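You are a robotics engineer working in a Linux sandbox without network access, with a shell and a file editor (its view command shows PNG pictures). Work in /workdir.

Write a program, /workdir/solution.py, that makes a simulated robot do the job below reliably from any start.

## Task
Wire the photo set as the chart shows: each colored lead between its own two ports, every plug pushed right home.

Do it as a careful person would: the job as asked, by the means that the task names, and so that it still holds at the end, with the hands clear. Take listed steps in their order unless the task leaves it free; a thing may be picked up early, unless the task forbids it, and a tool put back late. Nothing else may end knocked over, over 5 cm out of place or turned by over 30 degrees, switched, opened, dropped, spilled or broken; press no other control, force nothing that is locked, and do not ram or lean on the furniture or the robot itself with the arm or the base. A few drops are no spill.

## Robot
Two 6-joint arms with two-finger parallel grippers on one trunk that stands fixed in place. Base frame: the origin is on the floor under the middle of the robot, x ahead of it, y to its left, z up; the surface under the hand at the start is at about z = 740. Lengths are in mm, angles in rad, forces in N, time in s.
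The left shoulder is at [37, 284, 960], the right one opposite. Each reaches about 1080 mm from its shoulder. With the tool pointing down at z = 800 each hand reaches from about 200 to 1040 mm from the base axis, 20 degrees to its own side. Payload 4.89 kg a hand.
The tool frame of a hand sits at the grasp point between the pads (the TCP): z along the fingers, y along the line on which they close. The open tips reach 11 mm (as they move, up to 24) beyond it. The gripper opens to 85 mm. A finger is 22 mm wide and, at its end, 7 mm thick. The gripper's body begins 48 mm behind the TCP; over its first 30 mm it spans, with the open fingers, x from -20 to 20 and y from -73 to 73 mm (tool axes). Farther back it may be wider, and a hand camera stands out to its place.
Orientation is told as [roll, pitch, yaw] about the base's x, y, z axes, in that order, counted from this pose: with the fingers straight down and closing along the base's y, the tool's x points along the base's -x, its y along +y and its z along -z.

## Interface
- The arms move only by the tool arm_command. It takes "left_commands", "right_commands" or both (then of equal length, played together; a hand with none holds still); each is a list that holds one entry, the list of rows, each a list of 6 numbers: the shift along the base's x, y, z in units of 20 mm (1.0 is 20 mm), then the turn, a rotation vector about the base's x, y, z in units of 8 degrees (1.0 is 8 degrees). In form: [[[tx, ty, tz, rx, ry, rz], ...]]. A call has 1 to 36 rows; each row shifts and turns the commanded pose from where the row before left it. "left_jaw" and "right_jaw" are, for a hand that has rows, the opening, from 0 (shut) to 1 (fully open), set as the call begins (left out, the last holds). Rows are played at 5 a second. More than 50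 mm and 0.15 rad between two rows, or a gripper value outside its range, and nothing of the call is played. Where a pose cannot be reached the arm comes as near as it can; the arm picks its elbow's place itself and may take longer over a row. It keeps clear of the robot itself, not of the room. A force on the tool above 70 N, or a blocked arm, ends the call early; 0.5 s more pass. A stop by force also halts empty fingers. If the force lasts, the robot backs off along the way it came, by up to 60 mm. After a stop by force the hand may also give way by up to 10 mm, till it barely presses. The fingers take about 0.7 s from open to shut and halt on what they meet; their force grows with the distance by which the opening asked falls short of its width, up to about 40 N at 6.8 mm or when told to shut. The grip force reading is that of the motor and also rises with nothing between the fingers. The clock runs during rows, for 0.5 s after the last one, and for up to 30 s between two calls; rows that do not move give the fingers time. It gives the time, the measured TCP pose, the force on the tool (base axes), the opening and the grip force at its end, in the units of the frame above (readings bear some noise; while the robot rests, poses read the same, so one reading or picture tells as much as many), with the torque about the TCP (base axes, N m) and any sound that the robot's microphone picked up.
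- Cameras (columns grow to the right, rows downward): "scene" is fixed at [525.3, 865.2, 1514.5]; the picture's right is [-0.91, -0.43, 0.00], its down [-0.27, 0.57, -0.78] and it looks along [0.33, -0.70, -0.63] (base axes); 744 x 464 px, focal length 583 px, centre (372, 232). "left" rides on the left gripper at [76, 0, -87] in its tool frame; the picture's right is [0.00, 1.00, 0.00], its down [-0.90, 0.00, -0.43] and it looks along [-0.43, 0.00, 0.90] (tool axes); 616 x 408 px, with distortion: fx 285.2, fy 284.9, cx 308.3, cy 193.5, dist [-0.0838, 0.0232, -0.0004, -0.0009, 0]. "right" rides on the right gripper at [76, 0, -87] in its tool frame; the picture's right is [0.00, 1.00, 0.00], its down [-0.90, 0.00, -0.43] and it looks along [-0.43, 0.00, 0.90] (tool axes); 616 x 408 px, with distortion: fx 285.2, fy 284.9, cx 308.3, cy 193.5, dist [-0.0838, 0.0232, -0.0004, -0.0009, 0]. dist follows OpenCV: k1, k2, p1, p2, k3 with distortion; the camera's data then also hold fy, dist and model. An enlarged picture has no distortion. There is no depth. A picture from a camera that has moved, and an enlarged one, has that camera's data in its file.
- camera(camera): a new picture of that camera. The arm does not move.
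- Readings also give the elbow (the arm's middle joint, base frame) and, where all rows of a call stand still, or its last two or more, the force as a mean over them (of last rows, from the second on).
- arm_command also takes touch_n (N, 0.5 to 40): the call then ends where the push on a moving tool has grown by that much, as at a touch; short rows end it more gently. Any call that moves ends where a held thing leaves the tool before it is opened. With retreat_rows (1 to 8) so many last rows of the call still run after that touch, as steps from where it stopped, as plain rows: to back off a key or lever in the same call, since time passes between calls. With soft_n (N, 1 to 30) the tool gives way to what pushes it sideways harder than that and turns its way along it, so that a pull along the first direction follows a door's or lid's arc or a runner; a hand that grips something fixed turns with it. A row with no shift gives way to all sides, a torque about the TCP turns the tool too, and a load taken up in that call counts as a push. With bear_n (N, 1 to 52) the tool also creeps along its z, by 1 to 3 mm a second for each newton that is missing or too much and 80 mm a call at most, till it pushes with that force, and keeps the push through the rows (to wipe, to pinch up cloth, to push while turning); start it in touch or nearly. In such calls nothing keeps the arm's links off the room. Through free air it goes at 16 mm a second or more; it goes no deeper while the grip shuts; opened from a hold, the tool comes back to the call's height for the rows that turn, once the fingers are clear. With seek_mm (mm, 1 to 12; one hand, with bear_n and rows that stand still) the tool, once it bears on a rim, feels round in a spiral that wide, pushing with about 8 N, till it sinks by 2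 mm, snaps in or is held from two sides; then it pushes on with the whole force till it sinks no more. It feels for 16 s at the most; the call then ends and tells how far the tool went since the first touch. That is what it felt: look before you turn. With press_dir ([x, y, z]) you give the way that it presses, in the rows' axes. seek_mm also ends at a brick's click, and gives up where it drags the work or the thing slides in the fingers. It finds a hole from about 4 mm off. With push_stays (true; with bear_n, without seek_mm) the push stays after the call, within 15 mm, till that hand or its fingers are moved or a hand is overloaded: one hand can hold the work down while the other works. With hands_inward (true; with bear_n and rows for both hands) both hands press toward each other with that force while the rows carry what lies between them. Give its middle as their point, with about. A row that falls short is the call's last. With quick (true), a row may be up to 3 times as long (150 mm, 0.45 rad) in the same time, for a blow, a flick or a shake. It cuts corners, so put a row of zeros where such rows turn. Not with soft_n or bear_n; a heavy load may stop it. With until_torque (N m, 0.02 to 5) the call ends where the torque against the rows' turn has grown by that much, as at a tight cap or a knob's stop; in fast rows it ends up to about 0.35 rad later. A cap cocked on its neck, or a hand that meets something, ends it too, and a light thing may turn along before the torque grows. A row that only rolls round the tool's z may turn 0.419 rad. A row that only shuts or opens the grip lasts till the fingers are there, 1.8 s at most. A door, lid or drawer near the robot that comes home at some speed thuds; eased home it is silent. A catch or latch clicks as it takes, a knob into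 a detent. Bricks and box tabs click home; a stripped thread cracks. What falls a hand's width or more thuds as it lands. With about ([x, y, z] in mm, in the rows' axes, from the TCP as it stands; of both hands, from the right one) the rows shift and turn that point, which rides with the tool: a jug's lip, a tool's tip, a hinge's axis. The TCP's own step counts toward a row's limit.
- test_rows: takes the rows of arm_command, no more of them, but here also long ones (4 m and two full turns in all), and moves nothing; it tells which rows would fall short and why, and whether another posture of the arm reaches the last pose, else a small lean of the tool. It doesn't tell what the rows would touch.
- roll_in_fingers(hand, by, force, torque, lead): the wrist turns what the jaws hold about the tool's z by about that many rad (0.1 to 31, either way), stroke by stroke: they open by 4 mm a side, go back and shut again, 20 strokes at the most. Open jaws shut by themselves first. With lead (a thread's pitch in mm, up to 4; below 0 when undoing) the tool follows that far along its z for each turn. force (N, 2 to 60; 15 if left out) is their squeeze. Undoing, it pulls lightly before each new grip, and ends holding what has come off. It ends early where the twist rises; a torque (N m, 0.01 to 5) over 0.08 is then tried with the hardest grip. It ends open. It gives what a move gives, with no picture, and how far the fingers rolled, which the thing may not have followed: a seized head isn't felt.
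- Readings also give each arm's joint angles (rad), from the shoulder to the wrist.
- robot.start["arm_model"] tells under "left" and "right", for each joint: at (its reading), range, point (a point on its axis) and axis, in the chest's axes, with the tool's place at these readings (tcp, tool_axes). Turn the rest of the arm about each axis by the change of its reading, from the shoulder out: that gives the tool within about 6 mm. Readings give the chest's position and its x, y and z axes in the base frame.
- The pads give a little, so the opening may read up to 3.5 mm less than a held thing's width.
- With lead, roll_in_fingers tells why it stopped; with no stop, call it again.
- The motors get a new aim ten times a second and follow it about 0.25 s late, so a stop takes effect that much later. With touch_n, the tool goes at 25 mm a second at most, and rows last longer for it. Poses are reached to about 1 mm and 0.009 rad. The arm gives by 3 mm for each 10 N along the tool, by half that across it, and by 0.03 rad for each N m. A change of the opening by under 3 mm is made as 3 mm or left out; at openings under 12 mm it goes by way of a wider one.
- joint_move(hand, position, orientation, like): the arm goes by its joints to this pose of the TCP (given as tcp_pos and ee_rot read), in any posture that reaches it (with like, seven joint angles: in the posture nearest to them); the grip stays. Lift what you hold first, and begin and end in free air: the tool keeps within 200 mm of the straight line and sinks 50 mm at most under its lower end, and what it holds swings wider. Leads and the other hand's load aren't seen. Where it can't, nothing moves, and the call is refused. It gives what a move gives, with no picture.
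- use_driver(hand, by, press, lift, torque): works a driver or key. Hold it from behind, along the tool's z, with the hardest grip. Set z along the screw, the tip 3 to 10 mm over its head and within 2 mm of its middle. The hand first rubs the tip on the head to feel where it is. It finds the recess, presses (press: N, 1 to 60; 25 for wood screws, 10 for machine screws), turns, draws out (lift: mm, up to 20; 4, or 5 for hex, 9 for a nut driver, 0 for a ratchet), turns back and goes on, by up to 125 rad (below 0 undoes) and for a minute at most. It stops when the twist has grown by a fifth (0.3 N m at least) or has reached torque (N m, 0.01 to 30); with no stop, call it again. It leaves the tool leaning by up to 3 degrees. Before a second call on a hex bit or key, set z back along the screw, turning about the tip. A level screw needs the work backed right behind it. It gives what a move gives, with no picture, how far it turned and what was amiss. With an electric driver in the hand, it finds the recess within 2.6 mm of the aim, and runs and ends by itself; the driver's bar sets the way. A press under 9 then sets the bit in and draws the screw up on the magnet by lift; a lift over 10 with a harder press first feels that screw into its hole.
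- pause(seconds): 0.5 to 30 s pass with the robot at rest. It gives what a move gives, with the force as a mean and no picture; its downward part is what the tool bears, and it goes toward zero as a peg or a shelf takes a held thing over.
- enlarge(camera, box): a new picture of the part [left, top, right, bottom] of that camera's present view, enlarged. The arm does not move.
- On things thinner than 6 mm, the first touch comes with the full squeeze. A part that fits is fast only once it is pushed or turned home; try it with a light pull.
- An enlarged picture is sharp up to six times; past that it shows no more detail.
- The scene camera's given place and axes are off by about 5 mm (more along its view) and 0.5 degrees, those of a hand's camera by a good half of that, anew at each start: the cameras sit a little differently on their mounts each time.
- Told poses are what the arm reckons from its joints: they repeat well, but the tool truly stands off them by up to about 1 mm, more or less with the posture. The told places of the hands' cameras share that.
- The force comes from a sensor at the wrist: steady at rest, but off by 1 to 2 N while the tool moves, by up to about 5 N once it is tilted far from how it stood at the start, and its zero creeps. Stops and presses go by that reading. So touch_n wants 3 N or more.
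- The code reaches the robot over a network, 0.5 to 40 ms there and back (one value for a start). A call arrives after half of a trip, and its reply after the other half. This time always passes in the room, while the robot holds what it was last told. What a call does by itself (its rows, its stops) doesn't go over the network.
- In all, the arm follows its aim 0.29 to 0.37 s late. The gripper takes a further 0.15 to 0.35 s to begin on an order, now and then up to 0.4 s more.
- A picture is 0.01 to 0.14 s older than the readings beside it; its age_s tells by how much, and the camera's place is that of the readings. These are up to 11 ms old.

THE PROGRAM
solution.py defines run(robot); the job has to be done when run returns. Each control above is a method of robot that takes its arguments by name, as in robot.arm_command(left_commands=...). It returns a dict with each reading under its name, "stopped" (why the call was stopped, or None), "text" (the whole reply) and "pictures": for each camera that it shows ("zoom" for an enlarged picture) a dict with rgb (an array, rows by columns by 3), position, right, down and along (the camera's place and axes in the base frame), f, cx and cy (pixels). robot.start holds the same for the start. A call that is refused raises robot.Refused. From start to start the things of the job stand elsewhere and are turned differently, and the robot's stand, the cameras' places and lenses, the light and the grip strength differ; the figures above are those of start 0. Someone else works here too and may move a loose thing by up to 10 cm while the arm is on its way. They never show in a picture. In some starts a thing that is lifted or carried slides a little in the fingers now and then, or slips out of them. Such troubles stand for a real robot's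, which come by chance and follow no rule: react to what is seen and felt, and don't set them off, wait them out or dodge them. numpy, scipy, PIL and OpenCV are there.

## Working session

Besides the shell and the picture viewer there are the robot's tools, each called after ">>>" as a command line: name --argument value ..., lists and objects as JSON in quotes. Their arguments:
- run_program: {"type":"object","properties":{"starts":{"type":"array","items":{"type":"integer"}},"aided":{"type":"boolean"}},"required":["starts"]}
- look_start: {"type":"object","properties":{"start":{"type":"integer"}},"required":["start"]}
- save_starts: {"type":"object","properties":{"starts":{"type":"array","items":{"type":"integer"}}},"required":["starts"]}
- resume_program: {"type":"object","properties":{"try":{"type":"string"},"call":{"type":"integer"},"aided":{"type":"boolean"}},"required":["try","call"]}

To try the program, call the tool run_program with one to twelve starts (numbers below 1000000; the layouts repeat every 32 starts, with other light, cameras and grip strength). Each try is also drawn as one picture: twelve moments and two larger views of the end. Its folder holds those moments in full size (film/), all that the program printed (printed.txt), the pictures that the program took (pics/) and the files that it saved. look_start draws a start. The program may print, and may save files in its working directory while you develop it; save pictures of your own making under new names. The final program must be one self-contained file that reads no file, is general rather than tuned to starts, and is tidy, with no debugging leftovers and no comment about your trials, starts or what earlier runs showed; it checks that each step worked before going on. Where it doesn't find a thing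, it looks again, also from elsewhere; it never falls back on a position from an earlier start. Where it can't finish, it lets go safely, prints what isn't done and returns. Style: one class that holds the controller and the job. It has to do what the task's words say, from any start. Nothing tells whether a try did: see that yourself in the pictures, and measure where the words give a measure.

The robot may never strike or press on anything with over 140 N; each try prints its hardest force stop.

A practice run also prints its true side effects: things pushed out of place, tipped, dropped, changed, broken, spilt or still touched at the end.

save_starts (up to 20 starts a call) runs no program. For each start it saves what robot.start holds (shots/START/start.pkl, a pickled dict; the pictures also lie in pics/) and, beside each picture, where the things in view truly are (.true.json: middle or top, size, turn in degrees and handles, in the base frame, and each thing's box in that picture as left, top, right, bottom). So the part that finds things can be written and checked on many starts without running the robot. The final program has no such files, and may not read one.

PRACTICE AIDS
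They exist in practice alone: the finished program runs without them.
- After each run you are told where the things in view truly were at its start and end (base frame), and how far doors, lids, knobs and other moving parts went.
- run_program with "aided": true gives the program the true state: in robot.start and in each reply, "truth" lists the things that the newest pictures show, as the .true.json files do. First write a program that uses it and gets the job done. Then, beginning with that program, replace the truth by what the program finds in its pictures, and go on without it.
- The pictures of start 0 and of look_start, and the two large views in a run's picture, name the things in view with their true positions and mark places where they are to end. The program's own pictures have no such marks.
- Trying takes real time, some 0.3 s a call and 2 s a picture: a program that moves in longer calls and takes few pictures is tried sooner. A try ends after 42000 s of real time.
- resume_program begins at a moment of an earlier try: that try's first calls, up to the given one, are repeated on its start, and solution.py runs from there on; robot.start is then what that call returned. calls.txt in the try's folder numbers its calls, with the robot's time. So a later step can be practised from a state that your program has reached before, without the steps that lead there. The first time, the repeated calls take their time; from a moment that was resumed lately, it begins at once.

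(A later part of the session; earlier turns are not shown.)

```bash
cd /workdir; cat src/40_job.py; cat src/90_dev.py
```

```text
    # ------------------------------------------------------------------ looking around

    def look(self, hand, target, stances, count=3):
        """Pictures of the target from the first stances that the hand can get to."""
        self.park(OTHER[hand])
        views = []
        for distance, swing, tilt in stances:
            axes = turn(UP * np.radians(swing) * SIDE[hand]) @ turn((0, -np.radians(tilt), 0)) @ TOOL_DOWN
            sight = np.array([-np.sin(CAMERA_TILT - 0.25), 0, np.cos(CAMERA_TILT - 0.25)])
            goal = target - axes @ (CAMERA_AT + distance * sight), axes
            joints, exists = self.inverse(hand, goal[0][None], axes[None])
            if len(views) < count and exists[0] and self.clearance(hand, joints, self.opening(hand))[0] > 40:
                try:
                    self.travel(hand, goal)
                except RuntimeError:
                    continue
                views.append(self.take(hand))
        return views

    def find_set(self):
        """Look over the table till both cameras have seen the ports from several sides."""
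        sightings = []
        for ahead, aside in ((850, 30), (800, 170), (800, -110), (720, 30)):
            for hand in HANDS:
                target = np.array([ahead, aside, TABLE_Z + BOX_HEIGHT])
                sightings += [(view, self.match_ports(view)) for view in self.look(hand, target, PORT_STANCES)]
            sightings = [(view, found) for view, found in sightings if found]
            if all(sum(view.camera == hand for view, _ in sightings) >= 2 for hand in HANDS):
                if self.calibrate(sightings) < 0.6:
                    return
        raise RuntimeError("the ports were not found")

    def open_ports(self, colour):
        return [port for port in WIRING[colour] if port not in self.wired]

    def find_lead(self, colour):
        """Look for the lead's loose plugs, first on its own side of the set, then elsewhere."""
        side = np.sign(np.mean([PORTS[port][1] for port in WIRING[colour]]))
        self.loose = {each: [] for each in WIRING}
        for x, y in ((-20, 190), (0, 0), (-20, 380), (-20, -190), (-20, -380)):
            hand = "left" if side * (y + 1) > 0 else "right"
            target = self.origin + self.set_axes @ (x, y * side, 0)
            views = self.look(hand, target, PLUG_STANCES)
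            for each in WIRING:
                if self.open_ports(each) and not self.loose[each]:
                    self.loose[each] = [plug for plug in self.find_plugs(views, each)
                                        if np.linalg.norm(plug.centre - target) < 260]
            if self.loose[colour]:
                return
        raise RuntimeError(f"no loose {colour} plug was found")

    # ------------------------------------------------------------------ choosing hand, hold and port

    @staticmethod
    def in_hand(plug, quarter, slant, camera, shift=(0, 0, 0)):
        """The plug as it lies in the tool's frame when so held, by its sides or its top and bottom.

        Unshifted, the finger tips end just above the plug's underside and just behind its front.
        """
        size = plug.size[::-1] if quarter % 2 else plug.size
        sin, cos = np.sin(np.radians(slant)), np.cos(np.radians(slant))
        axes = np.array([(camera * sin, 0, camera * cos), (0, -camera, 0), (cos, 0, -sin)])
        tips = (FINGER_HEEL * [(1, 1, 1), (-1, 1, 1)]) @ axes
        tcp = np.array([PLUG_BODY / 2 - 3 - tips[:, 0].max(), 0, 1.5 - size[1] / 2 - tips[:, 2].min()]) + shift
        return SimpleNamespace(colour=plug.colour, size=size, axes=axes, centre=-axes @ tcp)

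    @staticmethod
    def tool_pose(held, centre, axes):
        """The tool's pose that puts the held plug at this centre, with these axes."""
        tool = axes @ held.axes.T
        return centre - tool @ held.centre, tool

    def seat_pose(self, held, port, lean):
        """The tool's pose with the held plug home in the port and the hand leaning toward that side."""
        return self.tool_pose(held, self.ports[port] + UP * PLUG_BODY / 2, axes_along(-UP, self.set_axes @ heading(lean)))

    def pose_costs(self, hand, poses, rise, back, opening, ignore):
        """How awkward each working pose is, with its way up and back: infinite where it can't be."""
        places, axes = (np.array(part) for part in zip(*poses))
        gaps, costs = [], 0
        for shift in (0, rise / 3 * UP, rise * UP, -back * axes[:, :, 2]):
            joints, exists = self.inverse(hand, places + shift, axes)
            gaps.append(np.where(exists, self.clearance(hand, joints, opening, ignore=ignore, working=True), -1))
            costs = np.maximum(costs, 4 * np.maximum(0.6 - joints[:, 2], 0) + 2 * np.maximum(np.abs(joints[:, 5]) - 2.7, 0))
        gaps = np.min(gaps, axis=0)
        return np.where(gaps > 0.5, costs + np.maximum(10 - gaps, 0) / 4, np.inf)

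    def seats(self, hand, held, port):
        """The ways to set the held plug in the port, as cost and lean. A flat plug has to match its slot."""
        leans = np.arange(24) * np.pi / 12
        if held.size[0] != held.size[1]:
            leans = leans[6::12] if held.size[0] > held.size[1] else leans[::12]
        costs = self.pose_costs(hand, [self.seat_pose(held, port, lean) for lean in leans], 40, 40, held.size[0] + 12, [port])
        return [(cost + self.failures[port, hand, round(lean, 1)], lean)
                for cost, lean in zip(costs, leans) if np.isfinite(cost)]

    def grasps(self, plug, holds, shifts):
        """The ways that either hand can take the plug."""
        for quarter in range(4):
            axes = plug.axes @ turn((quarter * np.pi / 2, 0, 0))
            if abs(axes[2, 1]) > 0.75 or axes[2, 2] < -0.5:
                continue
            kinds = [(slant, camera, cost + np.linalg.norm(shift) / 6, self.in_hand(plug, quarter, slant, camera, shift))
                     for slant, camera, cost in holds for shift in shifts]
            poses = [self.tool_pose(held, plug.centre, axes) for *_, held in kinds]
            for hand in HANDS:
                for play, extra in ((18, 0), (11, 0.8), (7, 2)):
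                    opening = kinds[0][3].size[0] + play
                    costs = self.pose_costs(hand, poses, 60, 0, opening, [plug])
                    for (slant, camera, cost, held), pose, awkward in zip(kinds, poses, costs):
                        key = plug.colour, hand, slant, camera
                        if np.isfinite(awkward):
                            yield SimpleNamespace(hand=hand, plug=plug, quarter=quarter, held=held, pose=pose, key=key,
                                                  opening=opening, cost=cost + extra + awkward + self.failures[key])

    def plan(self, colour):
        """The least awkward way to take one of the lead's loose plugs to one of its open ports, or None."""
        options, seats = [], {}
        for order, plug in enumerate(sorted(self.loose[colour], key=lambda plug: -plug.centre[0])):
            for grasp in self.grasps(plug, HOLDS, [(0, 0, 0)]):
                for port in self.open_ports(colour):
                    key = grasp.key, grasp.held.size, port
                    if key not in seats:
                        seats[key] = self.seats(grasp.hand, grasp.held, port)
                    for cost, lean in seats[key]:
                        twist = np.arccos(self.set_axes @ heading(lean) @ plug.axes[:, 0] * 0.999)
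                        cost += grasp.cost + 0.4 * twist + 1.0 * order + 6 * port.startswith("dimmer")
                        options.append((cost, grasp, port, lean))
        tried = set()
        for cost, grasp, port, lean in sorted(options, key=lambda option: option[0]):
            key = id(grasp.plug), grasp.key, port, round(lean)
            if key not in tried and len(tried) < 12:
                tried.add(key)
                self.park(OTHER[grasp.hand])
                seat = self.seat_pose(grasp.held, port, lean)
                lifted, over = (grasp.pose[0] + 60 * UP, grasp.pose[1]), (seat[0] + 40 * UP, seat[1])
                if self.route(grasp.hand, lifted, over, grasp.held.size[0], grasp.held):
                    self.note("plan", colour, port, grasp.key, "open", grasp.opening, "lean", np.degrees(lean), "cost", cost)
                    return grasp, port, lean
        return None

    # ------------------------------------------------------------------ one plug

    def pick(self, grasp):
        """Look at the plug once more from just above, take it and lift it."""
        hand, plug = grasp.hand, grasp.plug
        self.travel(hand, (grasp.pose[0] + 60 * UP, grasp.pose[1]), grasp.opening)
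        patches = self.patches([self.take(hand)], plug.colour, plug.centre, 36)
        if not patches:
            raise RuntimeError("the plug is no longer there")
        if plug.flat:
            plug.centre[2] = self.origin[2] + plug.size[1] / 2
            plug.axes = axes_along(plug.axes[:, 0] * (1, 1, 0), UP)
        spread = (4, 4, 0.05, 0.005, 0.005, 0.15) if plug.flat else (2, 2, 1, 0.05, 0.05, 0.1)
        seen = self.fit_plug(patches, plug.size, plug.centre, plug.axes, spread)
        self.note("close", seen.centre, seen.centre - plug.centre, turn_between(plug.axes, seen.axes), "fit", seen.fit, plug.flat)
        if seen.fit < 0.5 or np.linalg.norm(seen.centre - plug.centre) > 10:
            raise RuntimeError("the plug has moved")
        place, tool = self.tool_pose(grasp.held, seen.centre, seen.axes @ turn((grasp.quarter * np.pi / 2, 0, 0)))
        stopped = self.slide(hand, place + 20 * UP, tool, touch_n=8) or self.slide(hand, place, stride=3, touch_n=5)
        if stopped:
            self.note("touch", self.pose(hand)[0] - place)
            if np.linalg.norm(self.pose(hand)[0] - place) > 5:
                raise RuntimeError("something is in the fingers' way")
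            self.slide(hand, self.pose(hand)[0] + UP)
        self.set_jaws(hand, 0)
        self.loose[plug.colour] = [each for each in self.loose[plug.colour] if each is not plug]
        self.note("grip", self.opening(hand), self.state[hand + "_gripper_force"])
        if abs(self.opening(hand) - grasp.held.size[0]) > 2:
            raise RuntimeError("the fingers did not close on the plug")
        self.held[hand] = grasp.held
        if self.slide(hand, place + 60 * UP, touch_n=15):
            raise RuntimeError("the lead is caught")
        self.check_hold(hand)

    def check_hold(self, hand):
        if self.opening(hand) < self.held[hand].size[0] - 3.5:
            self.held[hand] = None
            raise RuntimeError("the plug slipped out of the fingers")

    def nudge(self, hand, step, rows=1):
        """Shift (mm) and turn (rad) the hand's aim, and let it settle. Gives the reply and the force."""
        row = step / np.repeat([20, np.radians(8)], 3) / rows
        reply = self.call("arm_command", **{hand + "_commands": [[row.tolist()] * rows + [[0.0] * 6] * 2]})
        return reply, np.array(reply[hand + "_contact_force"])

    def press(self, hand, seat, unloaded):
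        """Press the held plug straight down, step by step, till it snaps in or goes no farther.

        The arm gives and the wrist bends under the load, so each step also takes out the sideways
        force and the tilt. Tells whether the plug snapped, and how far it sank under the load.
        """
        start, tool = self.pose(hand)
        sent, step, snapped_at, touched_at, sunk = np.zeros(6), np.zeros(6), None, None, 0.0
        curve = []
        for _ in range(20):
            step[2] = -4
            sent += step
            reply, force = self.nudge(hand, step)
            (place, axes), force = self.pose(hand), force - unloaded
            curve.append((round(place[2] - seat[2], 1), round(force[2])))
            if snapped_at is None and "snap" in reply.get("heard", ""):
                snapped_at = force[2]
                curve.append("snap")
            if touched_at is None and force[2] > 1.5:
                touched_at = place[2]
            sunk = 0.0 if touched_at is None else touched_at - place[2]
            if snapped_at is None:
                done = (force[2] > 20 and sunk < 0.8) or place[2] < seat[2] - 7
            else:
                done = force[2] > max(snapped_at + 8, 20)
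            if done or force[2] > 52 or reply["stopped"] or np.linalg.norm((place - start)[:2]) > 6:
                break
            step = np.r_[np.clip(0.3 * force[:2], -2, 2), 0, 0.9 * turn_between(axes, tool)]
        self.note("press", (place - seat)[:2], " ".join(str(c).replace("np.float64", "").replace(" ", "") for c in curve))
        if not reply["stopped"]:
            self.nudge(hand, np.r_[place - start, turn_between(tool, axes)] - sent, rows=3)
        return snapped_at is not None, sunk

    def insert(self, hand, port, lean):
        """Carry the held plug to the port, feel it into the hole and push it home."""
        held = self.held[hand]
        seat, tool = self.seat_pose(held, port, lean)
        self.travel(hand, (seat + 40 * UP, tool), touch_n=15)
        self.check_hold(hand)
        self.probe("hover", hand)
        unloaded = self.nudge(hand, np.zeros(6))[1]
        if self.slide(hand, seat + (PLUG_PIN + 3) * UP, touch_n=5) and self.pose(hand)[0][2] > seat[2] + PLUG_PIN + 10:
            raise RuntimeError(f"something lies over {port}")
        snapped, sunk = self.press(hand, seat, unloaded)
        if not snapped and sunk < 2:
            self.probe("rim", hand)
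            reply = self.hold_still(hand, 3, bear_n=10, seek_mm=6, press_dir=[0, 0, -1])
            self.note("seek", self.pose(hand)[0] - seat, reply.get("heard"), reply.get(f"the {hand} tool went since the first touch"), reply["stopped"])
            snapped = self.press(hand, seat, unloaded)[0] or "snap" in reply.get("heard", "")
        self.probe("pressed", hand)
        if not snapped:
            raise RuntimeError(f"the plug did not go into {port}")
        self.wired[port] = held.colour
        self.let_go(hand, 40)

    def let_go(self, hand, back):
        """Open the fingers, draw them back off the plug and rise."""
        self.set_jaws(hand, self.held[hand].size[0] + 12)
        self.held[hand] = None
        place, tool = self.pose(hand)
        place = place - back * tool[:, 2]
        stopped = self.slide(hand, place, touch_n=10) or self.slide(hand, place + (80 - back) * UP, touch_n=10)
        if stopped:
            self.note("retreat", stopped)

    def lay_down(self, hand):
        """Lay the held plug flat on a free part of the table, where it is easy to take."""
        held, (place, tool) = self.held[hand], self.pose(hand)
        side = np.sign(np.mean([PORTS[port][1] for port in WIRING[held.colour]]))
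        spots = [(x, y) for x in (-100, -60) for y in (-300, -250, -200, -150, 150, 200, 250, 300)] + [(-105, 40 * side)]
        others = [plug.centre for plugs in self.loose.values() for plug in plugs]
        costs, poses = [], []
        for x, y in spots:
            centre = self.origin + self.set_axes @ (x, y, held.size[1] / 2 + 1)
            crowd = sum(max(0, 75 - np.linalg.norm(centre - other)) / 10 for other in others)
            for angle in np.arange(12) * np.pi / 6:
                poses.append(self.tool_pose(held, centre, axes_along(heading(angle), UP)))
                costs.append(crowd + 2 * (y * side < 0) + np.linalg.norm(centre - place) / 150 + abs(abs(y) - 200) / 100
                             + 0.6 * np.linalg.norm(turn_between(tool, poses[-1][1])) + 0.5 * np.sign(y) * np.sin(angle))
        costs = costs + self.pose_costs(hand, poses, 60, 0, held.size[0] + 12, ())
        for number in np.argsort(costs)[:10]:
            place, tool = poses[number]
            if np.isfinite(costs[number]) and self.route(hand, self.pose(hand), (place + 60 * UP, tool), held.size[0], held):
                self.note("lay down", self.in_set(place), costs[number])
                self.travel(hand, (place + 60 * UP, tool), touch_n=15)
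                self.slide(hand, place + 15 * UP, touch_n=5) or self.slide(hand, place, stride=3, touch_n=5)
                return self.let_go(hand, 0)
        raise RuntimeError("no place to lay the plug down")

    def shift_plug(self, colour):
        """Move a plug that can't be taken well where it lies to a better place."""
        shifts = [(along, 0, up) for along in (0, -8, 7) for up in (0, 4)]
        grasps = [grasp for plug in self.loose[colour] for grasp in self.grasps(plug, STEEP_HOLDS, shifts)]
        if not grasps:
            raise RuntimeError(f"the {colour} plug can't be reached")
        grasp = min(grasps, key=lambda grasp: grasp.cost)
        self.note("shift", grasp.key, grasp.opening, grasp.cost)
        self.failures[grasp.key] += 1
        self.park(OTHER[grasp.hand])
        self.pick(grasp)
        self.lay_down(grasp.hand)

    def recover(self):
        """After a step that failed: get the hands empty and off the table."""
        for hand in HANDS:
            if self.held[hand] is not None:
                self.probe("lost", hand)
                try:
                    if self.pose(hand)[0][2] < self.origin[2] + BOX_HEIGHT + 70:
                        self.slide(hand, self.pose(hand)[0] + 40 * UP, touch_n=30)
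                    self.lay_down(hand)
                except RuntimeError as trouble:
                    self.note("TROUBLE in recover", trouble)
                    self.let_go(hand, 0)
            elif self.pose(hand)[0][2] < self.origin[2] + 80:
                self.set_jaws(hand, max(self.opening(hand), 28))
                self.slide(hand, self.pose(hand)[0] + 70 * UP, touch_n=10)

    def wire_plug(self, colour):
        self.find_lead(colour)
        self.probe("found", colour)
        plan = self.plan(colour)
        if plan is None:
            self.failures[colour] += 1
            return self.shift_plug(colour)
        grasp, port, lean = plan
        choices = [grasp.key, (port, grasp.hand, round(lean, 1))]
        self.failures.update(choices)
        self.pick(grasp)
        self.insert(grasp.hand, port, lean)
        self.failures.subtract(choices)

    def run(self):
        self.find_set()
        self.note("origin", self.origin)
        for colour in ("red", "green", "blue", "yellow"):
            while self.open_ports(colour) and self.failures[colour] < 4:
                try:
                    self.wire_plug(colour)
                except RuntimeError as trouble:
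                    self.note("TROUBLE", colour, trouble)
                    self.failures[colour] += 1
                    self.recover()
        for hand in HANDS:
            self.park(hand)
        print("open:", [port for port in PORTS if port not in self.wired])


import pickle, time, traceback
np.set_printoptions(precision=2, suppress=True, linewidth=200)


class Dev(Wirer):
    def __init__(self, robot):
        self.log = open("log.txt", "w")
        self.n = 0
        super().__init__(robot)

    def call(self, name, **arguments):
        self.n += 1
        reply = super().call(name, **arguments)
        if reply.get("heard", "snap") != "snap" or (reply.get("stopped") and "seek_mm" not in arguments):
            self.note("  call", arguments.get("touch_n"), reply.get("heard"), (reply["stopped"] or "")[:90])
        if name in ("camera", "enlarge"):
            pickle.dump(({k: v for k, v in self.state.items() if k != "pictures"},
                         {c: {k: v for k, v in p.items() if k != "rgb"} for c, p in reply["pictures"].items()},
                         self.mount, self.origin, self.set_axes, self.ports, dict(self.wired), self.held),
                        open(f"s{self.n:03d}.pkl", "wb"))
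        return reply

    def note(self, *words):
        print(f"[{self.n} t{self.state['time']:.0f}]", *[round(float(w), 2) if isinstance(w, (float, np.floating)) else w for w in words], file=self.log, flush=True)

    def probe(self, tag, hand):
        if tag == "found":
            for colour, plugs in self.loose.items():
                for p in plugs if colour == hand else ():
                    self.note("  loose", colour, self.in_set(p.centre).round(), "dir", round(np.degrees(np.arctan2(p.axes[1, 0], p.axes[0, 0]))),
                              "tilt", np.degrees(np.arcsin(p.axes[2, :2])).round(), p.size, "fit", p.fit, p.flat)
            return
        held = self.held[hand]
        if "truth" in self.robot.start and held is not None:
            place, tool = self.pose(hand)
            middle = place + tool @ (held.centre + 4.75 * held.axes[:, 0])
            if tag == "pressed": return
            self.take(hand)
            for t in self.state["truth"]:
                if t["name"] == held.colour + " plug" and np.linalg.norm(t["centre"] - middle) < 40:
                    self.note("  truth", tag, "off(plug axes)", (t["centre"] - middle) @ tool @ held.axes, "tilt", t["tilt"], "yaw", t["yaw"])


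def run(robot):
    job = Dev(robot)
    began = time.process_time()
    try:
        job.run()
    except Exception:
        traceback.print_exc(file=job.log)
        print(traceback.format_exc()[-300:])
    job.note("end cpu", time.process_time() - began)
```

View /workdir/start0/pics/000_scene.png

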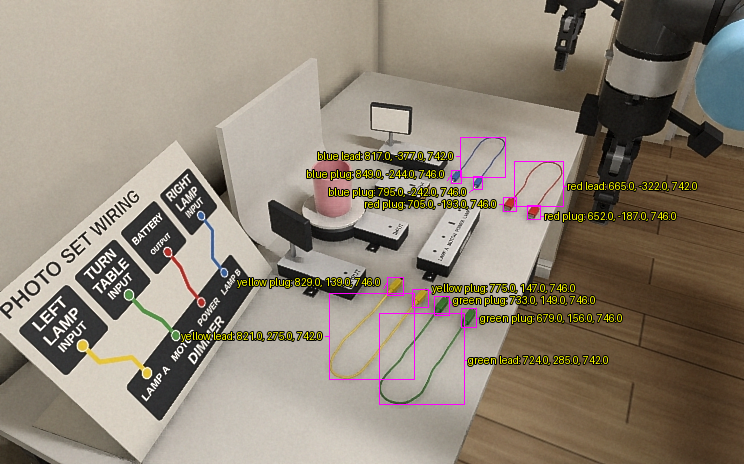

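```bash
cd /workdir; ls runs; ls tmp; cat tmp/resume.py tmp/exp.py tmp/pic.py tmp/mm.py; ls runs/013_start1; cat runs/013_start0/log.txt; nproc
```

```text
002_start1
004_start0
005_start0
006_start0
007_start0
008_start0
008_start1
008_start12
008_start17
008_start19
008_start24
008_start25
008_start29
008_start3
008_start30
008_start6
008_start7
009_start0
010_start0
011_start0
012_start0
013_start0
013_start1
013_start2
013_start3
013_start4
013_start5
014_start1
015_start2
ba.py
base.py
base2.py
cal.pkl
col.py
exp.py
geo.py
kin.py
m0.png
m1.png
m2.png
m3.png
mm.py
mont.py
mont2.py
origins.npy
ov.py
oy.txt
pic.py
ports.py
resume.py
t0.png
t1.png
t1.py
t2.py
tk.py
tmap.py
tmap2.py
torig.py
tp.py
tplan.py
v.png


def resumed(robot, folder, call):
    start = pickle.load(open(f"/workdir/shots/{int(folder.split('start')[1]) % 32}/start.pkl", "rb"))
    state, pics, mount, origin, set_axes, ports, wired, held = pickle.load(open(f"/workdir/runs/{folder}/s{call:03d}.pkl", "rb"))
    class R:
        Refused = robot.Refused
        def __getattr__(s, k): return getattr(robot, k)
    r = R(); r.start = dict(start, **({"truth": []} if "truth" in robot.start else {}))
    job = Dev(r)
    job.state = state; job.mount = mount; job.origin = origin; job.set_axes = set_axes; job.ports = ports; job.wired = wired; job.held = held; job.n = call
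    return job

def run(robot):
    j = resumed(robot, "013_start2", 28); h = "right"; port = "dimmer POWER"
    held = j.held[h]
    seat, tool = j.seat_pose(held, port, 1.5 * np.pi)
    zero = j.nudge(h, np.zeros(6))[1]
    j.slide(h, seat + 12.5 * UP, touch_n=5)
    def steps(n, dz, stop):
        start, tool = j.pose(h); sent = np.zeros(6); step = np.zeros(6); out = []
        for _ in range(n):
            step[2] = dz; sent += step
            r, f = j.nudge(h, step); p, R = j.pose(h); f = f - zero
            out.append("%.1f:%.0f%s" % (p[2] - seat[2], f[2], r.get("heard", "")))
            if abs(f[2]) > stop or r.get("heard"): break
            step = np.r_[np.clip(0.3 * f[:2], -2, 2), 0, 0.9 * turn_between(R, tool)]
        j.note(*out)
        j.nudge(h, np.r_[p - start, turn_between(tool, R)] - sent, rows=3)
    def tr():
        for t in robot.camera(camera="scene")["truth"]:
            if t["name"] == "red plug": j.note("   ", t["centre"], t["tilt"], t["yaw"], t["foot_top_z"])
    steps(10, -2.5, 11); tr()
    j.let_go(h, 40); tr()
    plug = SimpleNamespace(colour="red", size=(18., 13.), centre=j.ports[port] + UP * 20, axes=axes_along(-UP, heading(1.5 * np.pi)))
    held = j.in_hand(plug, 1, 38, 1)
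    seat, tool = j.seat_pose(held, port, np.pi)
    j.travel(h, (seat + 5 * UP - 60 * tool[:, 2], tool), 31, touch_n=10)
    j.slide(h, seat + 5 * UP, touch_n=5); j.note(j.pose(h)[0] - seat)
    zero = j.nudge(h, np.zeros(6))[1]
    j.set_jaws(h, 0); j.note(j.opening(h), j.state[h + "_contact_force"] - zero); tr()
    steps(10, 2.5, 30); tr()
    j.slide(h, seat + 12.5 * UP, touch_n=5)
    steps(12, -4, 45); tr()
    steps(14, 3, 45); tr()
import sys,glob,os
def pic(run,n):
    S=sorted(int(os.path.basename(f)[1:-4]) for f in glob.glob(f'/workdir/runs/{run}/s[0-9]*.pkl'))
    P=sorted(f for f in glob.glob(f'/workdir/runs/{run}/pics/*.png') if not os.path.basename(f).startswith('000_'))
    k=max(i for i,s in enumerate(S) if s<=n)
    return P[k]
if __name__=='__main__': print(*[pic(sys.argv[1],int(n)) for n in sys.argv[2:]])
import sys,cv2,numpy as np
out=sys.argv[1]; nc=int(sys.argv[2]); fs=sys.argv[3:]
ims=[cv2.imread(f) for f in fs]
H=max(i.shape[0] for i in ims); W=max(i.shape[1] for i in ims)
o=[]
for f,i in zip(fs,ims):
    c=np.zeros((H,W,3),np.uint8); c[:i.shape[0],:i.shape[1]]=i; cv2.putText(c,f.split('/')[-1][:-4],(3,14),0,0.5,(255,0,255),1); o.append(c)
while len(o)%nc:o.append(np.zeros((H,W,3),np.uint8))
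cv2.imwrite(out,np.vstack([np.hstack(o[i:i+nc]) for i in range(0,len(o),nc)]))
calls.txt
film
film.png
log.txt
pics
printed.txt
s003.pkl
s005.pkl
s007.pkl
s010.pkl
s012.pkl
s014.pkl
s016.pkl
s018.pkl
s020.pkl
s022.pkl
s028.pkl
s043.pkl
s045.pkl
s047.pkl
s049.pkl
s055.pkl
s070.pkl
s072.pkl
s074.pkl
s076.pkl
s082.pkl
s097.pkl
s099.pkl
s101.pkl
s103.pkl
s109.pkl
s124.pkl
s126.pkl
s128.pkl
s130.pkl
s136.pkl
s151.pkl
s153.pkl
s155.pkl
s157.pkl
s163.pkl
s180.pkl
s182.pkl
s184.pkl
s186.pkl
s193.pkl
s204.pkl
solution.py
[14 t23] origin [788.62 -20.98 740.19]
[20 t33]   loose red [ -84. -177.    7.] dir 84 tilt [ 0. -0.] (18.0, 13.0) fit 0.96 True
[20 t33]   loose red [-138. -172.    7.] dir 84 tilt [-0.  0.] (18.0, 13.0) fit 0.8 True
[20 t33] plan red battery ('red', 'right', 38, 1) open 36.0 lean 270.0 cost 2.53
[22 t42] close [ 704.88 -197.46  746.69] [-0.52  1.13  0.  ] [ 0.   -0.    0.01] fit 0.96 True
[25 t49] grip 18.0 40.4
[28 t61]   truth hover off(plug axes) [2.14 0.32 0.52] tilt 3 yaw 180.0
[37 t73] press [-0.55 -0.14] ((9.5),3) ((8.5),8) ((7.9),13) ((6.1),18) ((1.7),16) snap ((1.7),23) ((1.6),30)
[47 t92]   loose red [-118. -167.    6.] dir 178 tilt [0. 2.] (18.0, 13.0) fit 0.89 True
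[47 t92] plan red dimmer POWER ('red', 'right', 38, 1) open 36.0 lean 270.0 cost 6.67
[49 t99] close [ 671.01 -187.71  746.69] [-0.16  0.78  0.  ] [ 0.  0. -0.] fit 0.96 True
[52 t105] grip 18.0 39.4
[55 t116]   truth hover off(plug axes) [0.53 0.6  0.5 ] tilt 1 yaw -180.0
[64 t128] press [-0.42  0.89] ((9.2),4) ((7.8),8) ((7.2),15) ((5.3),19) ((0.8),17) snap ((0.7),24) ((0.7),33)
[75 t150]   loose green [-53. 175.   6.] dir -97 tilt [-0.  3.] (13.0, 13.0) fit 0.97 True
[75 t150]   loose green [-106.  182.    7.] dir -97 tilt [-0. -2.] (13.0, 13.0) fit 0.89 True
[75 t150] plan green turntable ('green', 'left', 38, 1) open 31.0 lean 180.0 cost 0.58
[77 t158] close [734.73 153.26 746.7 ] [-0.54 -0.47  0.  ] [ 0.    0.   -0.01] fit 0.98 True
[80 t165] grip 13.3 38.8
[83 t177]   truth hover off(plug axes) [-0.38 -0.29  0.1 ] tilt 1 yaw 91.0
[93 t190] press [-0.76  0.14] ((8.7),1) ((7.1),4) ((5.8),9) ((4.8),13) ((3.8),17) ((-0.7),17) snap ((-0.9),22) ((-1.1),28)
[103 t208]   loose green [-101.  170.    6.] dir -164 tilt [0. 2.] (13.0, 13.0) fit 0.91 True
[103 t208] plan green dimmer MOTOR ('green', 'left', 38, 1) open 31.0 lean 180.0 cost 6.11
[105 t215] close [687.21 148.86 746.69] [0.14 0.28 0.  ] [ 0.  0. -0.] fit 0.85 True
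[108 t222] grip 13.3 40.2
[111 t232]   truth hover off(plug axes) [ 2.36 -0.01 -0.46] tilt 10 yaw 90.0
[121 t246] press [-0.3   0.61] ((9.5),4) ((7.8),7) ((7.3),14) ((6.6),18) ((5.5),23) ((1.7),24) snap ((1.2),29) ((1.0),37)
[132 t267]   loose blue [   5. -228.    7.] dir 88 tilt [-0. -5.] (13.0, 13.0) fit 0.95 True
[132 t267]   loose blue [  60. -229.    7.] dir 88 tilt [ 0. -4.] (13.0, 13.0) fit 0.95 True
[132 t267] plan blue right lamp ('blue', 'right', 38, 1) open 31.0 lean 120.0 cost 1.22
[134 t272] close [ 794.28 -247.63  746.69] [-0.42  0.97  0.  ] [ 0.   -0.    0.01] fit 0.97 True
[137 t279] grip 12.9 40.0
[140 t287]   truth hover off(plug axes) [1.   0.4  0.63] tilt 1 yaw 30.0
[150 t301] press [-0.56  0.26] ((9.4),2) ((7.9),6) ((6.4),10) ((5.1),15) ((4.3),19) ((0.3),20) snap ((0.3),26) ((0.1),32)
[160 t320]   loose blue [  62. -228.    7.] dir 120 tilt [-0. -5.] (13.0, 13.0) fit 0.93 True
[160 t320] shift ('blue', 'right', 105, 1) 31.0 0.83
[162 t322] close [ 850.77 -248.98  746.69] [ 0.02 -0.56 -0.  ] [-0.   -0.    0.01] fit 0.95 True
[165 t329] grip 13.3 40.2
[166 t332] lay down [ -63.78 -193.42   28.53] 0.54
[178 t359]   loose blue [ -57. -201.    6.] dir 138 tilt [ 0. -1.] (13.0, 13.0) fit 0.94 True
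[178 t359] plan blue dimmer LAMP B ('blue', 'right', 38, 1) open 31.0 lean 180.0 cost 6.3
[180 t363] close [ 731.24 -221.73  746.69] [-0.54  0.35  0.  ] [0. 0. 0.] fit 0.95 True
[183 t370] grip 12.9 39.7
[186 t379]   truth hover off(plug axes) [ 1.4  -0.01  0.08] tilt 1 yaw 90.0
[195 t392] press [-0.46  1.02] ((9.4),4) ((8.2),7) ((6.5),12) ((5.4),17) ((1.2),16) snap ((1.1),23) ((0.9),30)
[206 t412]   loose yellow [-11. 173.   7.] dir -97 tilt [-0.  2.] (13.0, 13.0) fit 0.98 True
[206 t412]   loose yellow [ 43. 165.   6.] dir -97 tilt [-0.  1.] (13.0, 13.0) fit 0.97 True
[206 t412] plan yellow left lamp ('yellow', 'left', 38, 1) open 31.0 lean 240.0 cost 1.16
[208 t418] close [777.44 151.3  746.7 ] [-0.03 -0.57  0.  ] [ 0.   -0.   -0.02] fit 0.98 True
[211 t424] grip 12.9 39.7
[214 t433]   truth hover off(plug axes) [-0.07  0.58 -0.04] tilt 1 yaw 150.0
[223 t445] press [0.18 0.41] ((8.5),1) ((6.8),5) ((5.1),9) ((4.2),13) ((-0.3),13) snap ((-0.6),18) ((-0.7),25)
[233 t464]   loose yellow [ 45. 165.   7.] dir -124 tilt [-1.  1.] (13.0, 13.0) fit 0.96 True
[233 t464] plan yellow dimmer LAMP A ('yellow', 'left', 66, -1) open 31.0 lean 180.0 cost 9.09
[235 t471] close [833.84 143.93 746.69] [ 1.09 -0.29  0.  ] [-0.    0.   -0.01] fit 0.95 True
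[238 t478] grip 12.9 39.5
[241 t487]   truth hover off(plug axes) [1.5  0.13 1.17] tilt 1 yaw 90.0
[249 t498] press [0.15 0.81] ((9.2),2) ((6.9),6) ((5.1),10) ((1.6),9) snap ((1.3),17) ((1.3),25)
[254 t512] end cpu 28.95
2
```

```bash
cd /workdir; ls shots | tr '\n' ' '; ls shots/1 shots/1/pics; python3 - <<'E'
import cv2,numpy as np
ims=[]
for s in range(32):
    im=cv2.imread(f'shots/{s}/pics/000_scene.png')[100:464,250:650]
    cv2.putText(im,str(s),(5,25),0,0.9,(255,0,255),2); ims.append(im)
for k in range(2):
    o=ims[16*k:16*k+16]
    cv2.imwrite(f'tmp/m{k}.png',np.vstack([np.hstack(o[i:i+4]) for i in range(0,16,4)]))
E
```

```text
0 1 10 11 12 13 14 15 16 17 18 19 2 20 21 22 23 24 25 26 27 28 29 3 30 31 4 5 6 7 8 9 shots/1:
pics
start.pkl

shots/1/pics:
000_left.json
000_left.png
000_left.true.json
000_right.json
000_right.png
000_right.true.json
000_scene.json
000_scene.png
000_scene.true.json
```

View /workdir/tmp/m0.png

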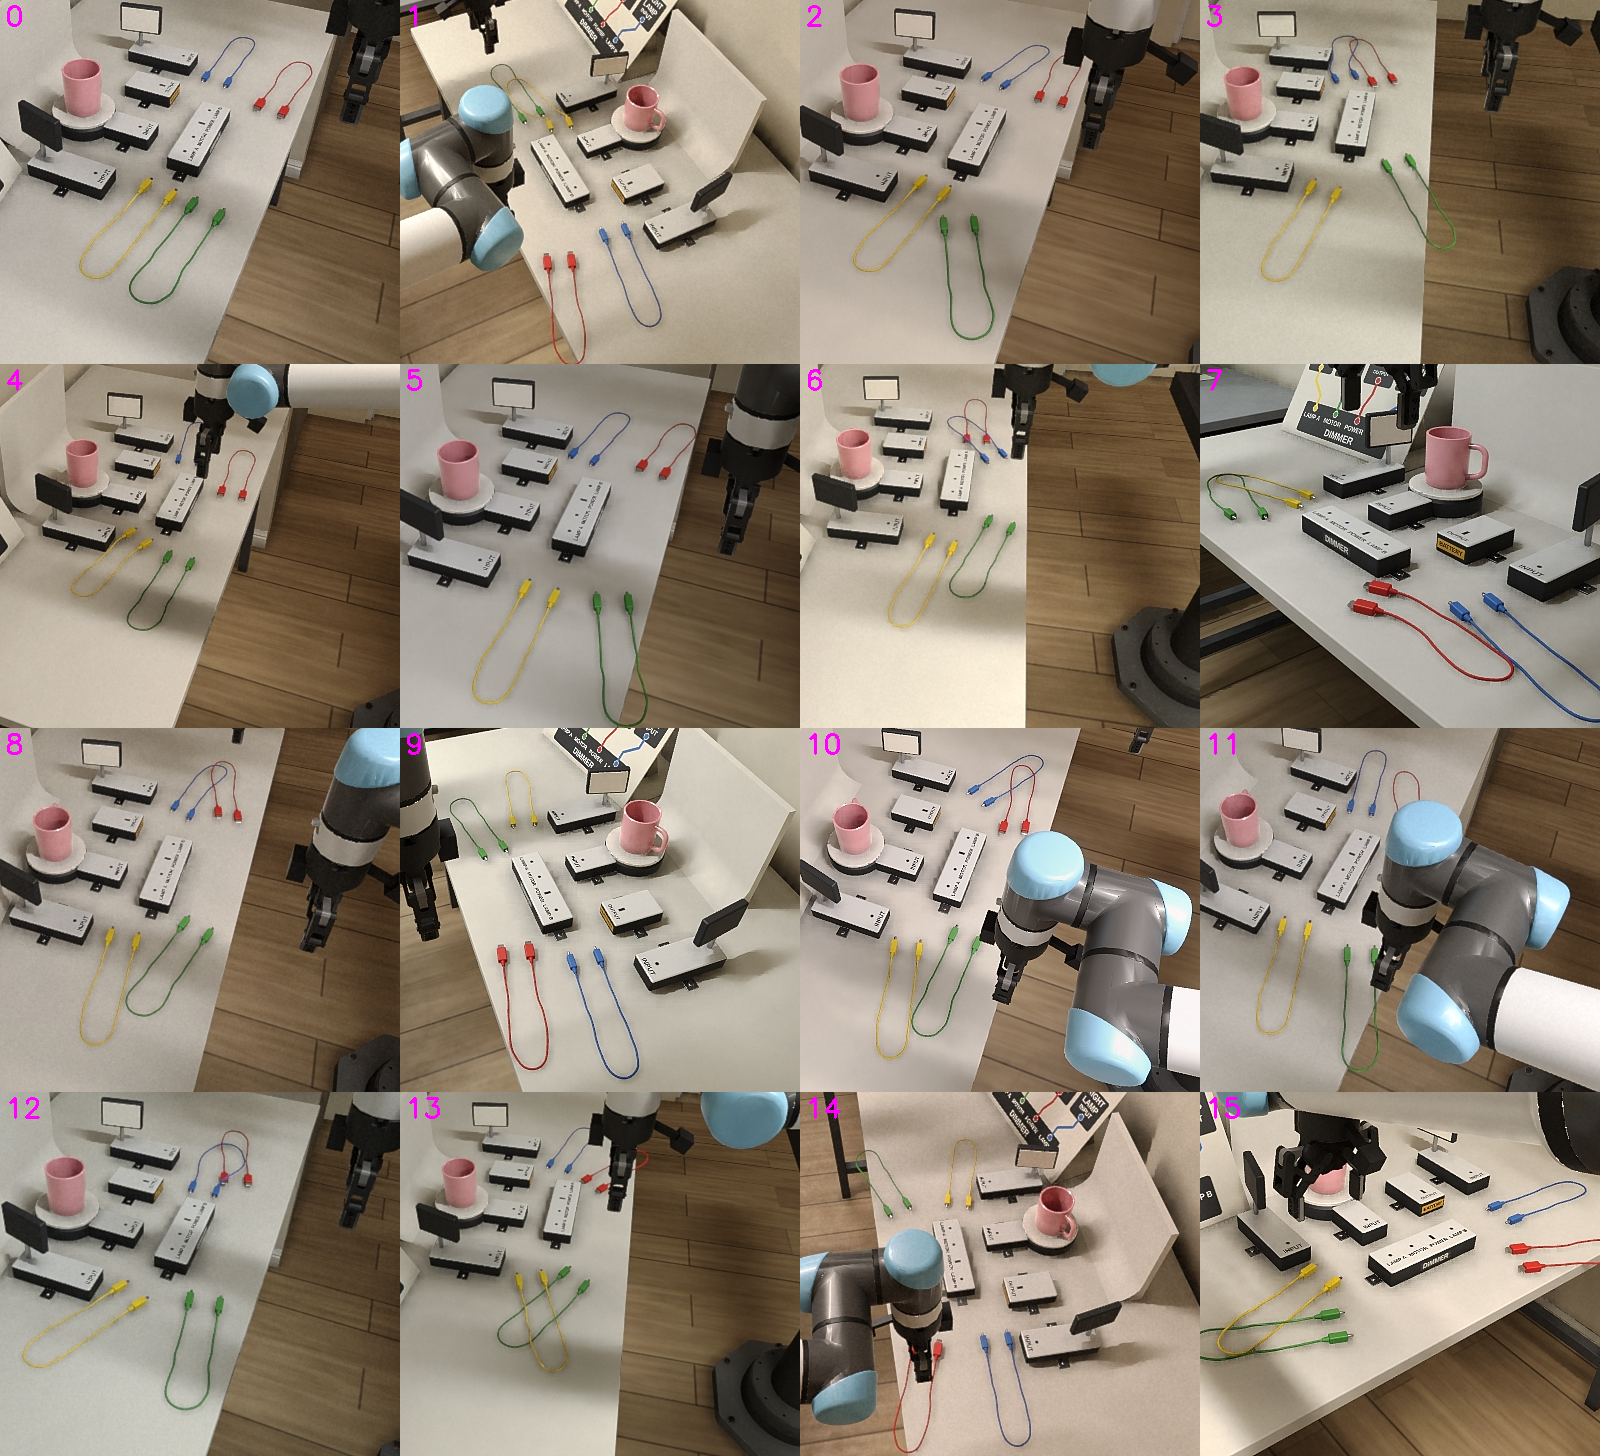

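View /workdir/tmp/m1.png

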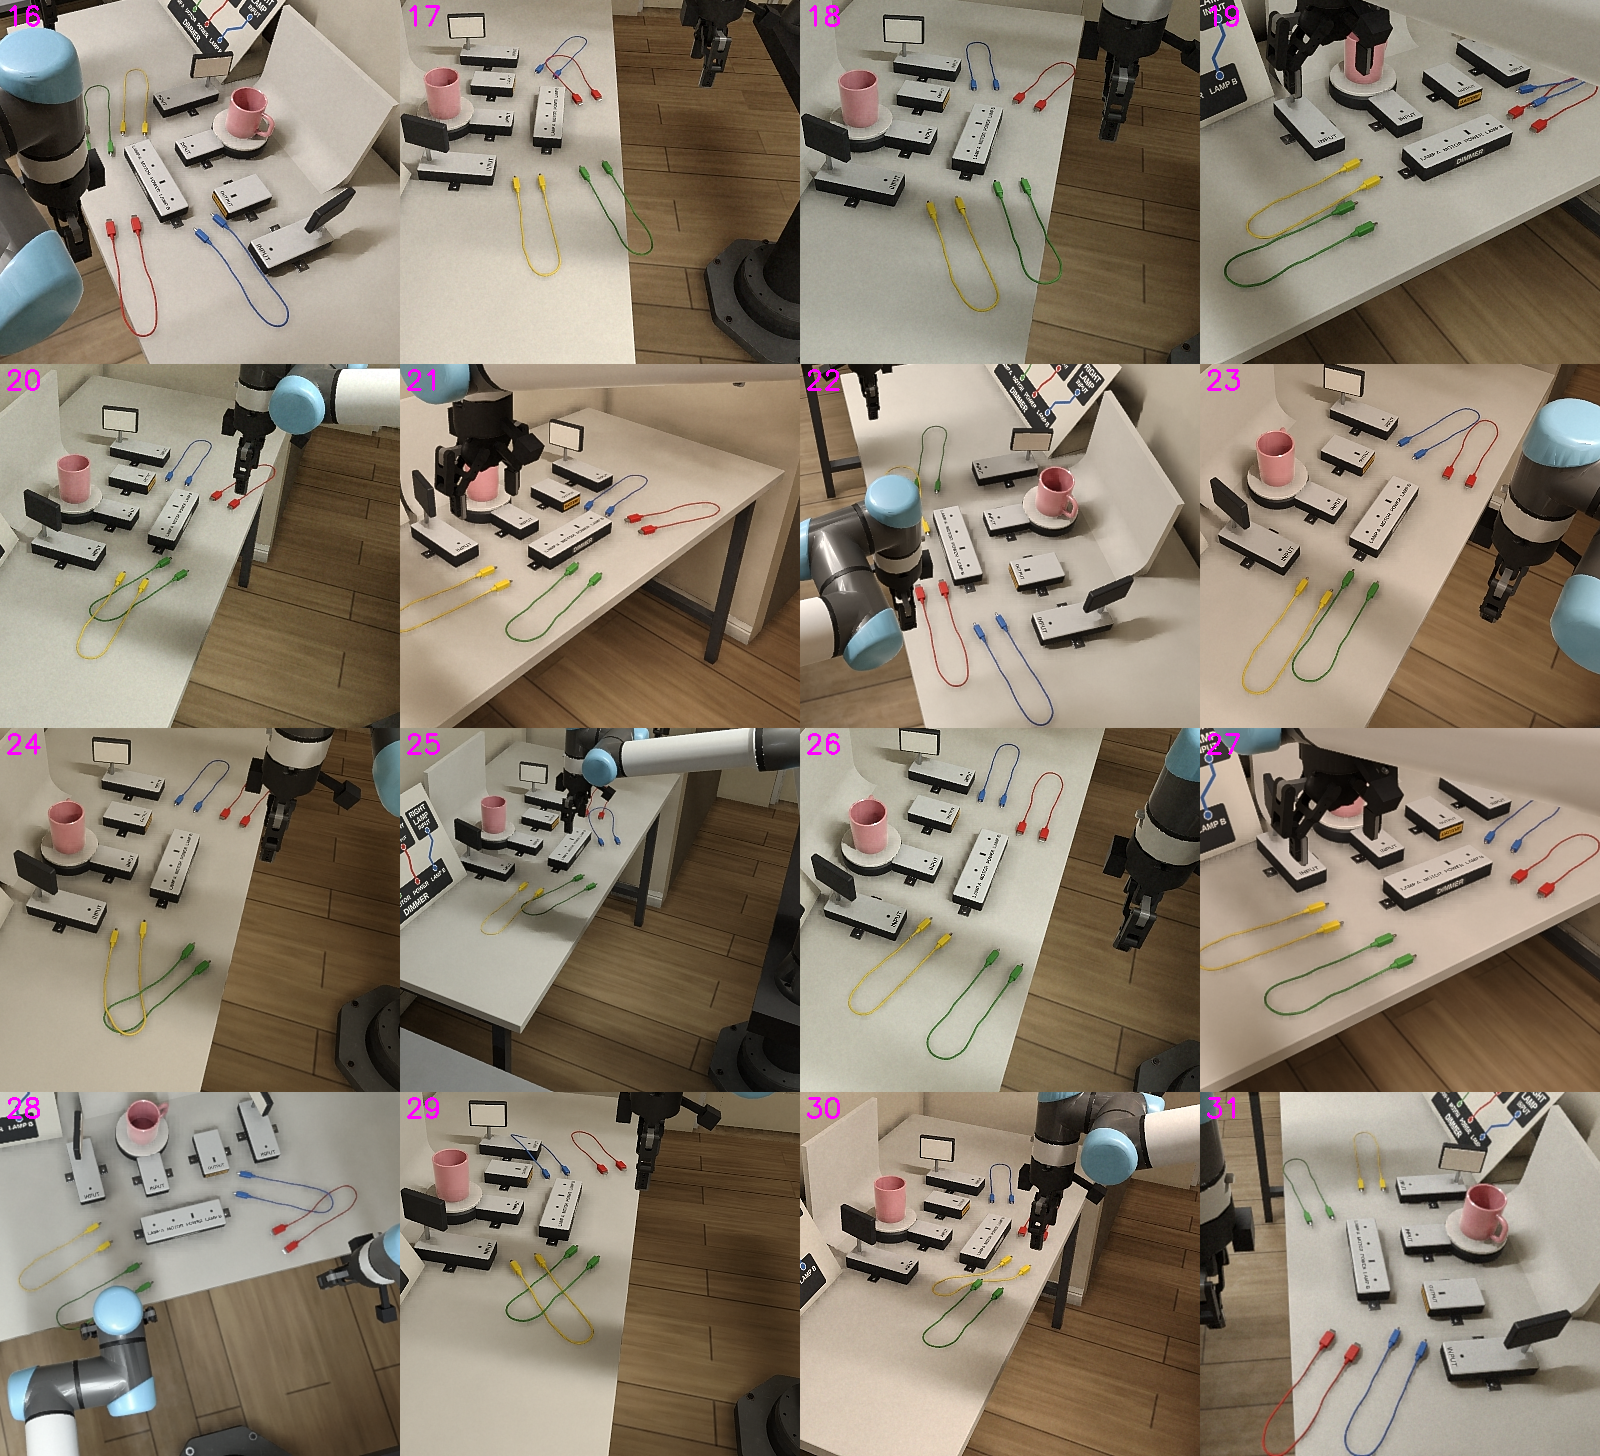

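```bash
cd /workdir; ls runs/013_start0/film runs/013_start0/pics | head -80; grep -h -E "plan|shift|TROUBLE|call" runs/013_start[345]/log.txt | cut -c1-130
```

```text
runs/013_start0/film:
00_0s.png
01_26s.png
02_61s.png
03_85s.png
04_116s.png
05_146s.png
06_177s.png
07_220s.png
08_275s.png
09_342s.png
10_428s.png
11_512s.png

runs/013_start0/pics:
000_left.json
000_left.png
000_right.json
000_right.png
000_scene.json
000_scene.png
003_left.json
003_left.png
006_left.json
006_left.png
008_left.json
008_left.png
012_right.json
012_right.png
015_right.json
015_right.png
017_right.json
017_right.png
020_right.json
020_right.png
022_right.json
022_right.png
025_right.json
025_right.png
028_right.json
028_right.png
036_right.json
036_right.png
055_right.json
055_right.png
057_right.json
057_right.png
060_right.json
060_right.png
063_right.json
063_right.png
071_right.json
071_right.png
090_left.json
090_left.png
093_left.json
093_left.png
095_left.json
095_left.png
098_left.json
098_left.png
106_left.json
106_left.png
124_left.json
124_left.png
126_left.json
126_left.png
129_left.json
129_left.png
131_left.json
131_left.png
139_left.json
139_left.png
158_right.json
158_right.png
160_right.json
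160_right.png
162_right.json
162_right.png
164_right.json
[20 t34] plan red battery ('red', 'right', 38, 1) open 36.0 lean 270.0 cost 3.04
[47 t89] plan red dimmer POWER ('red', 'right', 45, 1) open 36.0 lean 270.0 cost 7.08
[74 t146] plan green turntable ('green', 'left', 38, 1) open 31.0 lean 180.0 cost 0.83
[102 t204] plan green dimmer MOTOR ('green', 'left', 45, 1) open 31.0 lean 180.0 cost 6.48
[131 t259] plan blue right lamp ('blue', 'right', 52, 1) open 31.0 lean 120.0 cost 0.73
[158 t308] plan blue dimmer LAMP B ('blue', 'right', 60, -1) open 31.0 lean 240.0 cost 7.97
[185 t367] plan yellow left lamp ('yellow', 'left', 38, 1) open 31.0 lean 240.0 cost 1.12
[212 t419] shift ('yellow', 'left', 105, 1) 31.0 0.83
[230 t457] plan yellow dimmer LAMP A ('yellow', 'left', 38, 1) open 31.0 lean 180.0 cost 6.19
[20 t32] plan red battery ('red', 'right', 38, 1) open 36.0 lean 270.0 cost 2.58
[46 t89] plan red dimmer POWER ('red', 'right', 38, 1) open 36.0 lean 270.0 cost 6.77
[73 t141] plan green turntable ('green', 'left', 38, 1) open 31.0 lean 180.0 cost 0.6
[100 t196] plan green dimmer MOTOR ('green', 'left', 38, 1) open 31.0 lean 180.0 cost 6.25
[128 t252] plan blue right lamp ('blue', 'right', 38, 1) open 31.0 lean 120.0 cost 1.19
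[155 t302] plan blue dimmer LAMP B ('blue', 'right', 38, 1) open 24.0 lean 180.0 cost 9.52
[159 t311]   call 5 None stopped in row 7 (right hand): the force on the tool changed by as much as was asked; the 
[185 t358] plan yellow left lamp ('yellow', 'left', 45, 1) open 31.0 lean 240.0 cost 1.57
[218 t417] plan yellow dimmer LAMP A ('yellow', 'left', 72, -1) open 31.0 lean 90.0 cost 10.69
[20 t33] plan red battery ('red', 'right', 38, 1) open 36.0 lean 270.0 cost 2.49
[46 t90] plan red dimmer POWER ('red', 'right', 38, 1) open 36.0 lean 270.0 cost 6.77
[73 t146] plan green turntable ('green', 'left', 38, 1) open 31.0 lean 180.0 cost 0.77
[101 t206] plan green dimmer MOTOR ('green', 'left', 38, 1) open 31.0 lean 180.0 cost 6.25
[128 t261] plan blue right lamp ('blue', 'right', 38, 1) open 31.0 lean 120.0 cost 1.28
[154 t310] shift ('blue', 'right', 120, -1) 31.0 1.47
[172 t354] plan blue dimmer LAMP B ('blue', 'right', 38, 1) open 31.0 lean 180.0 cost 6.29
[199 t406] plan yellow left lamp ('yellow', 'left', 38, 1) open 31.0 lean 240.0 cost 0.19
[225 t454] plan yellow dimmer LAMP A ('yellow', 'left', 38, 1) open 31.0 lean 180.0 cost 6.4
```

View /workdir/runs/013_start3/film.png

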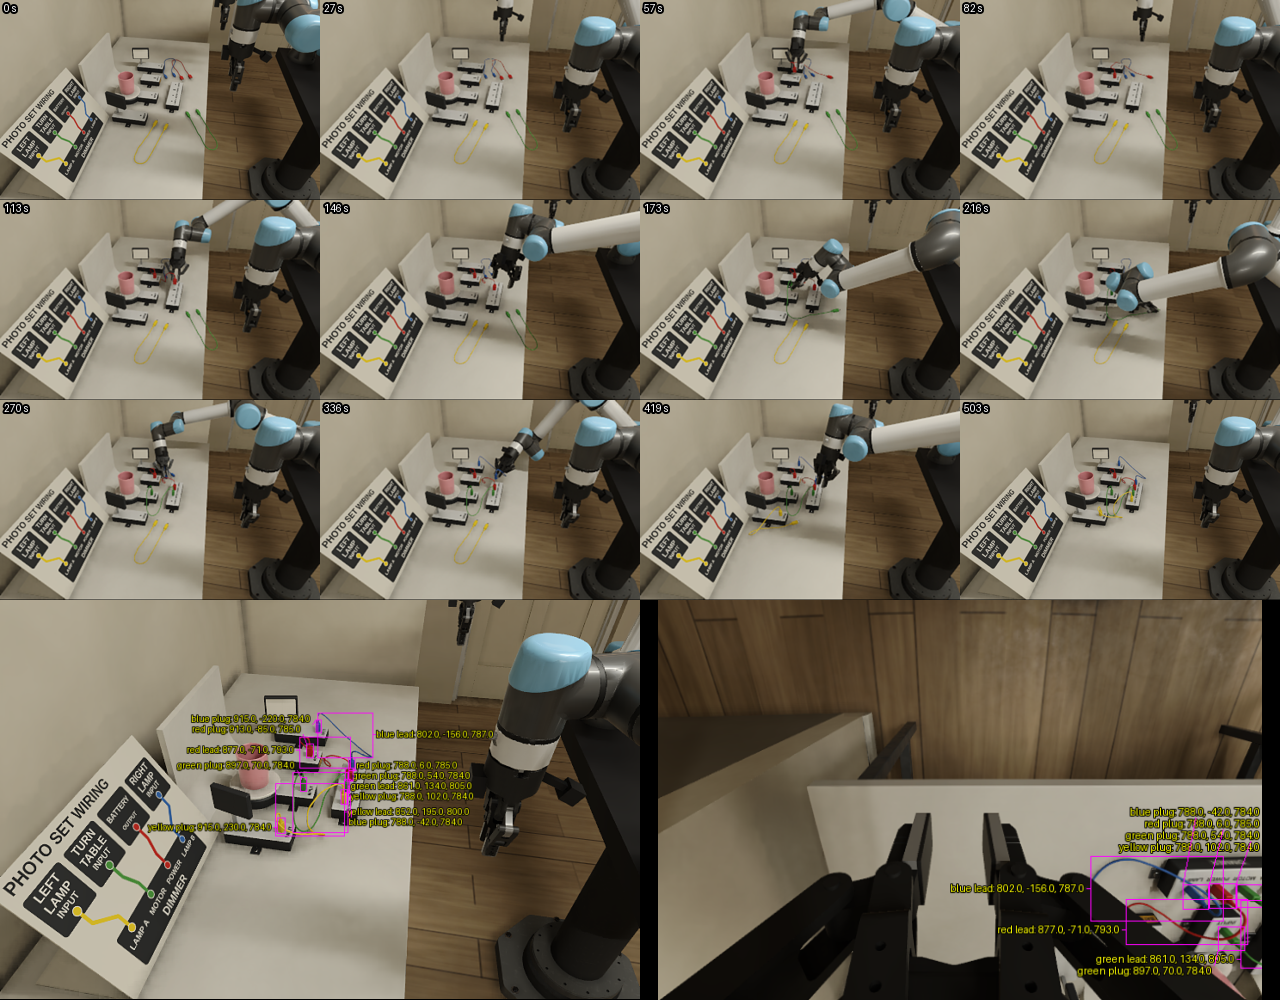

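```bash
cd /workdir; python3 tmp/mm.py tmp/v.png 3 $(python3 tmp/pic.py 013_start0 47 103 160 206 233 241) $(python3 tmp/pic.py 013_start3 158 212 230)
```

```text
(no output)
```

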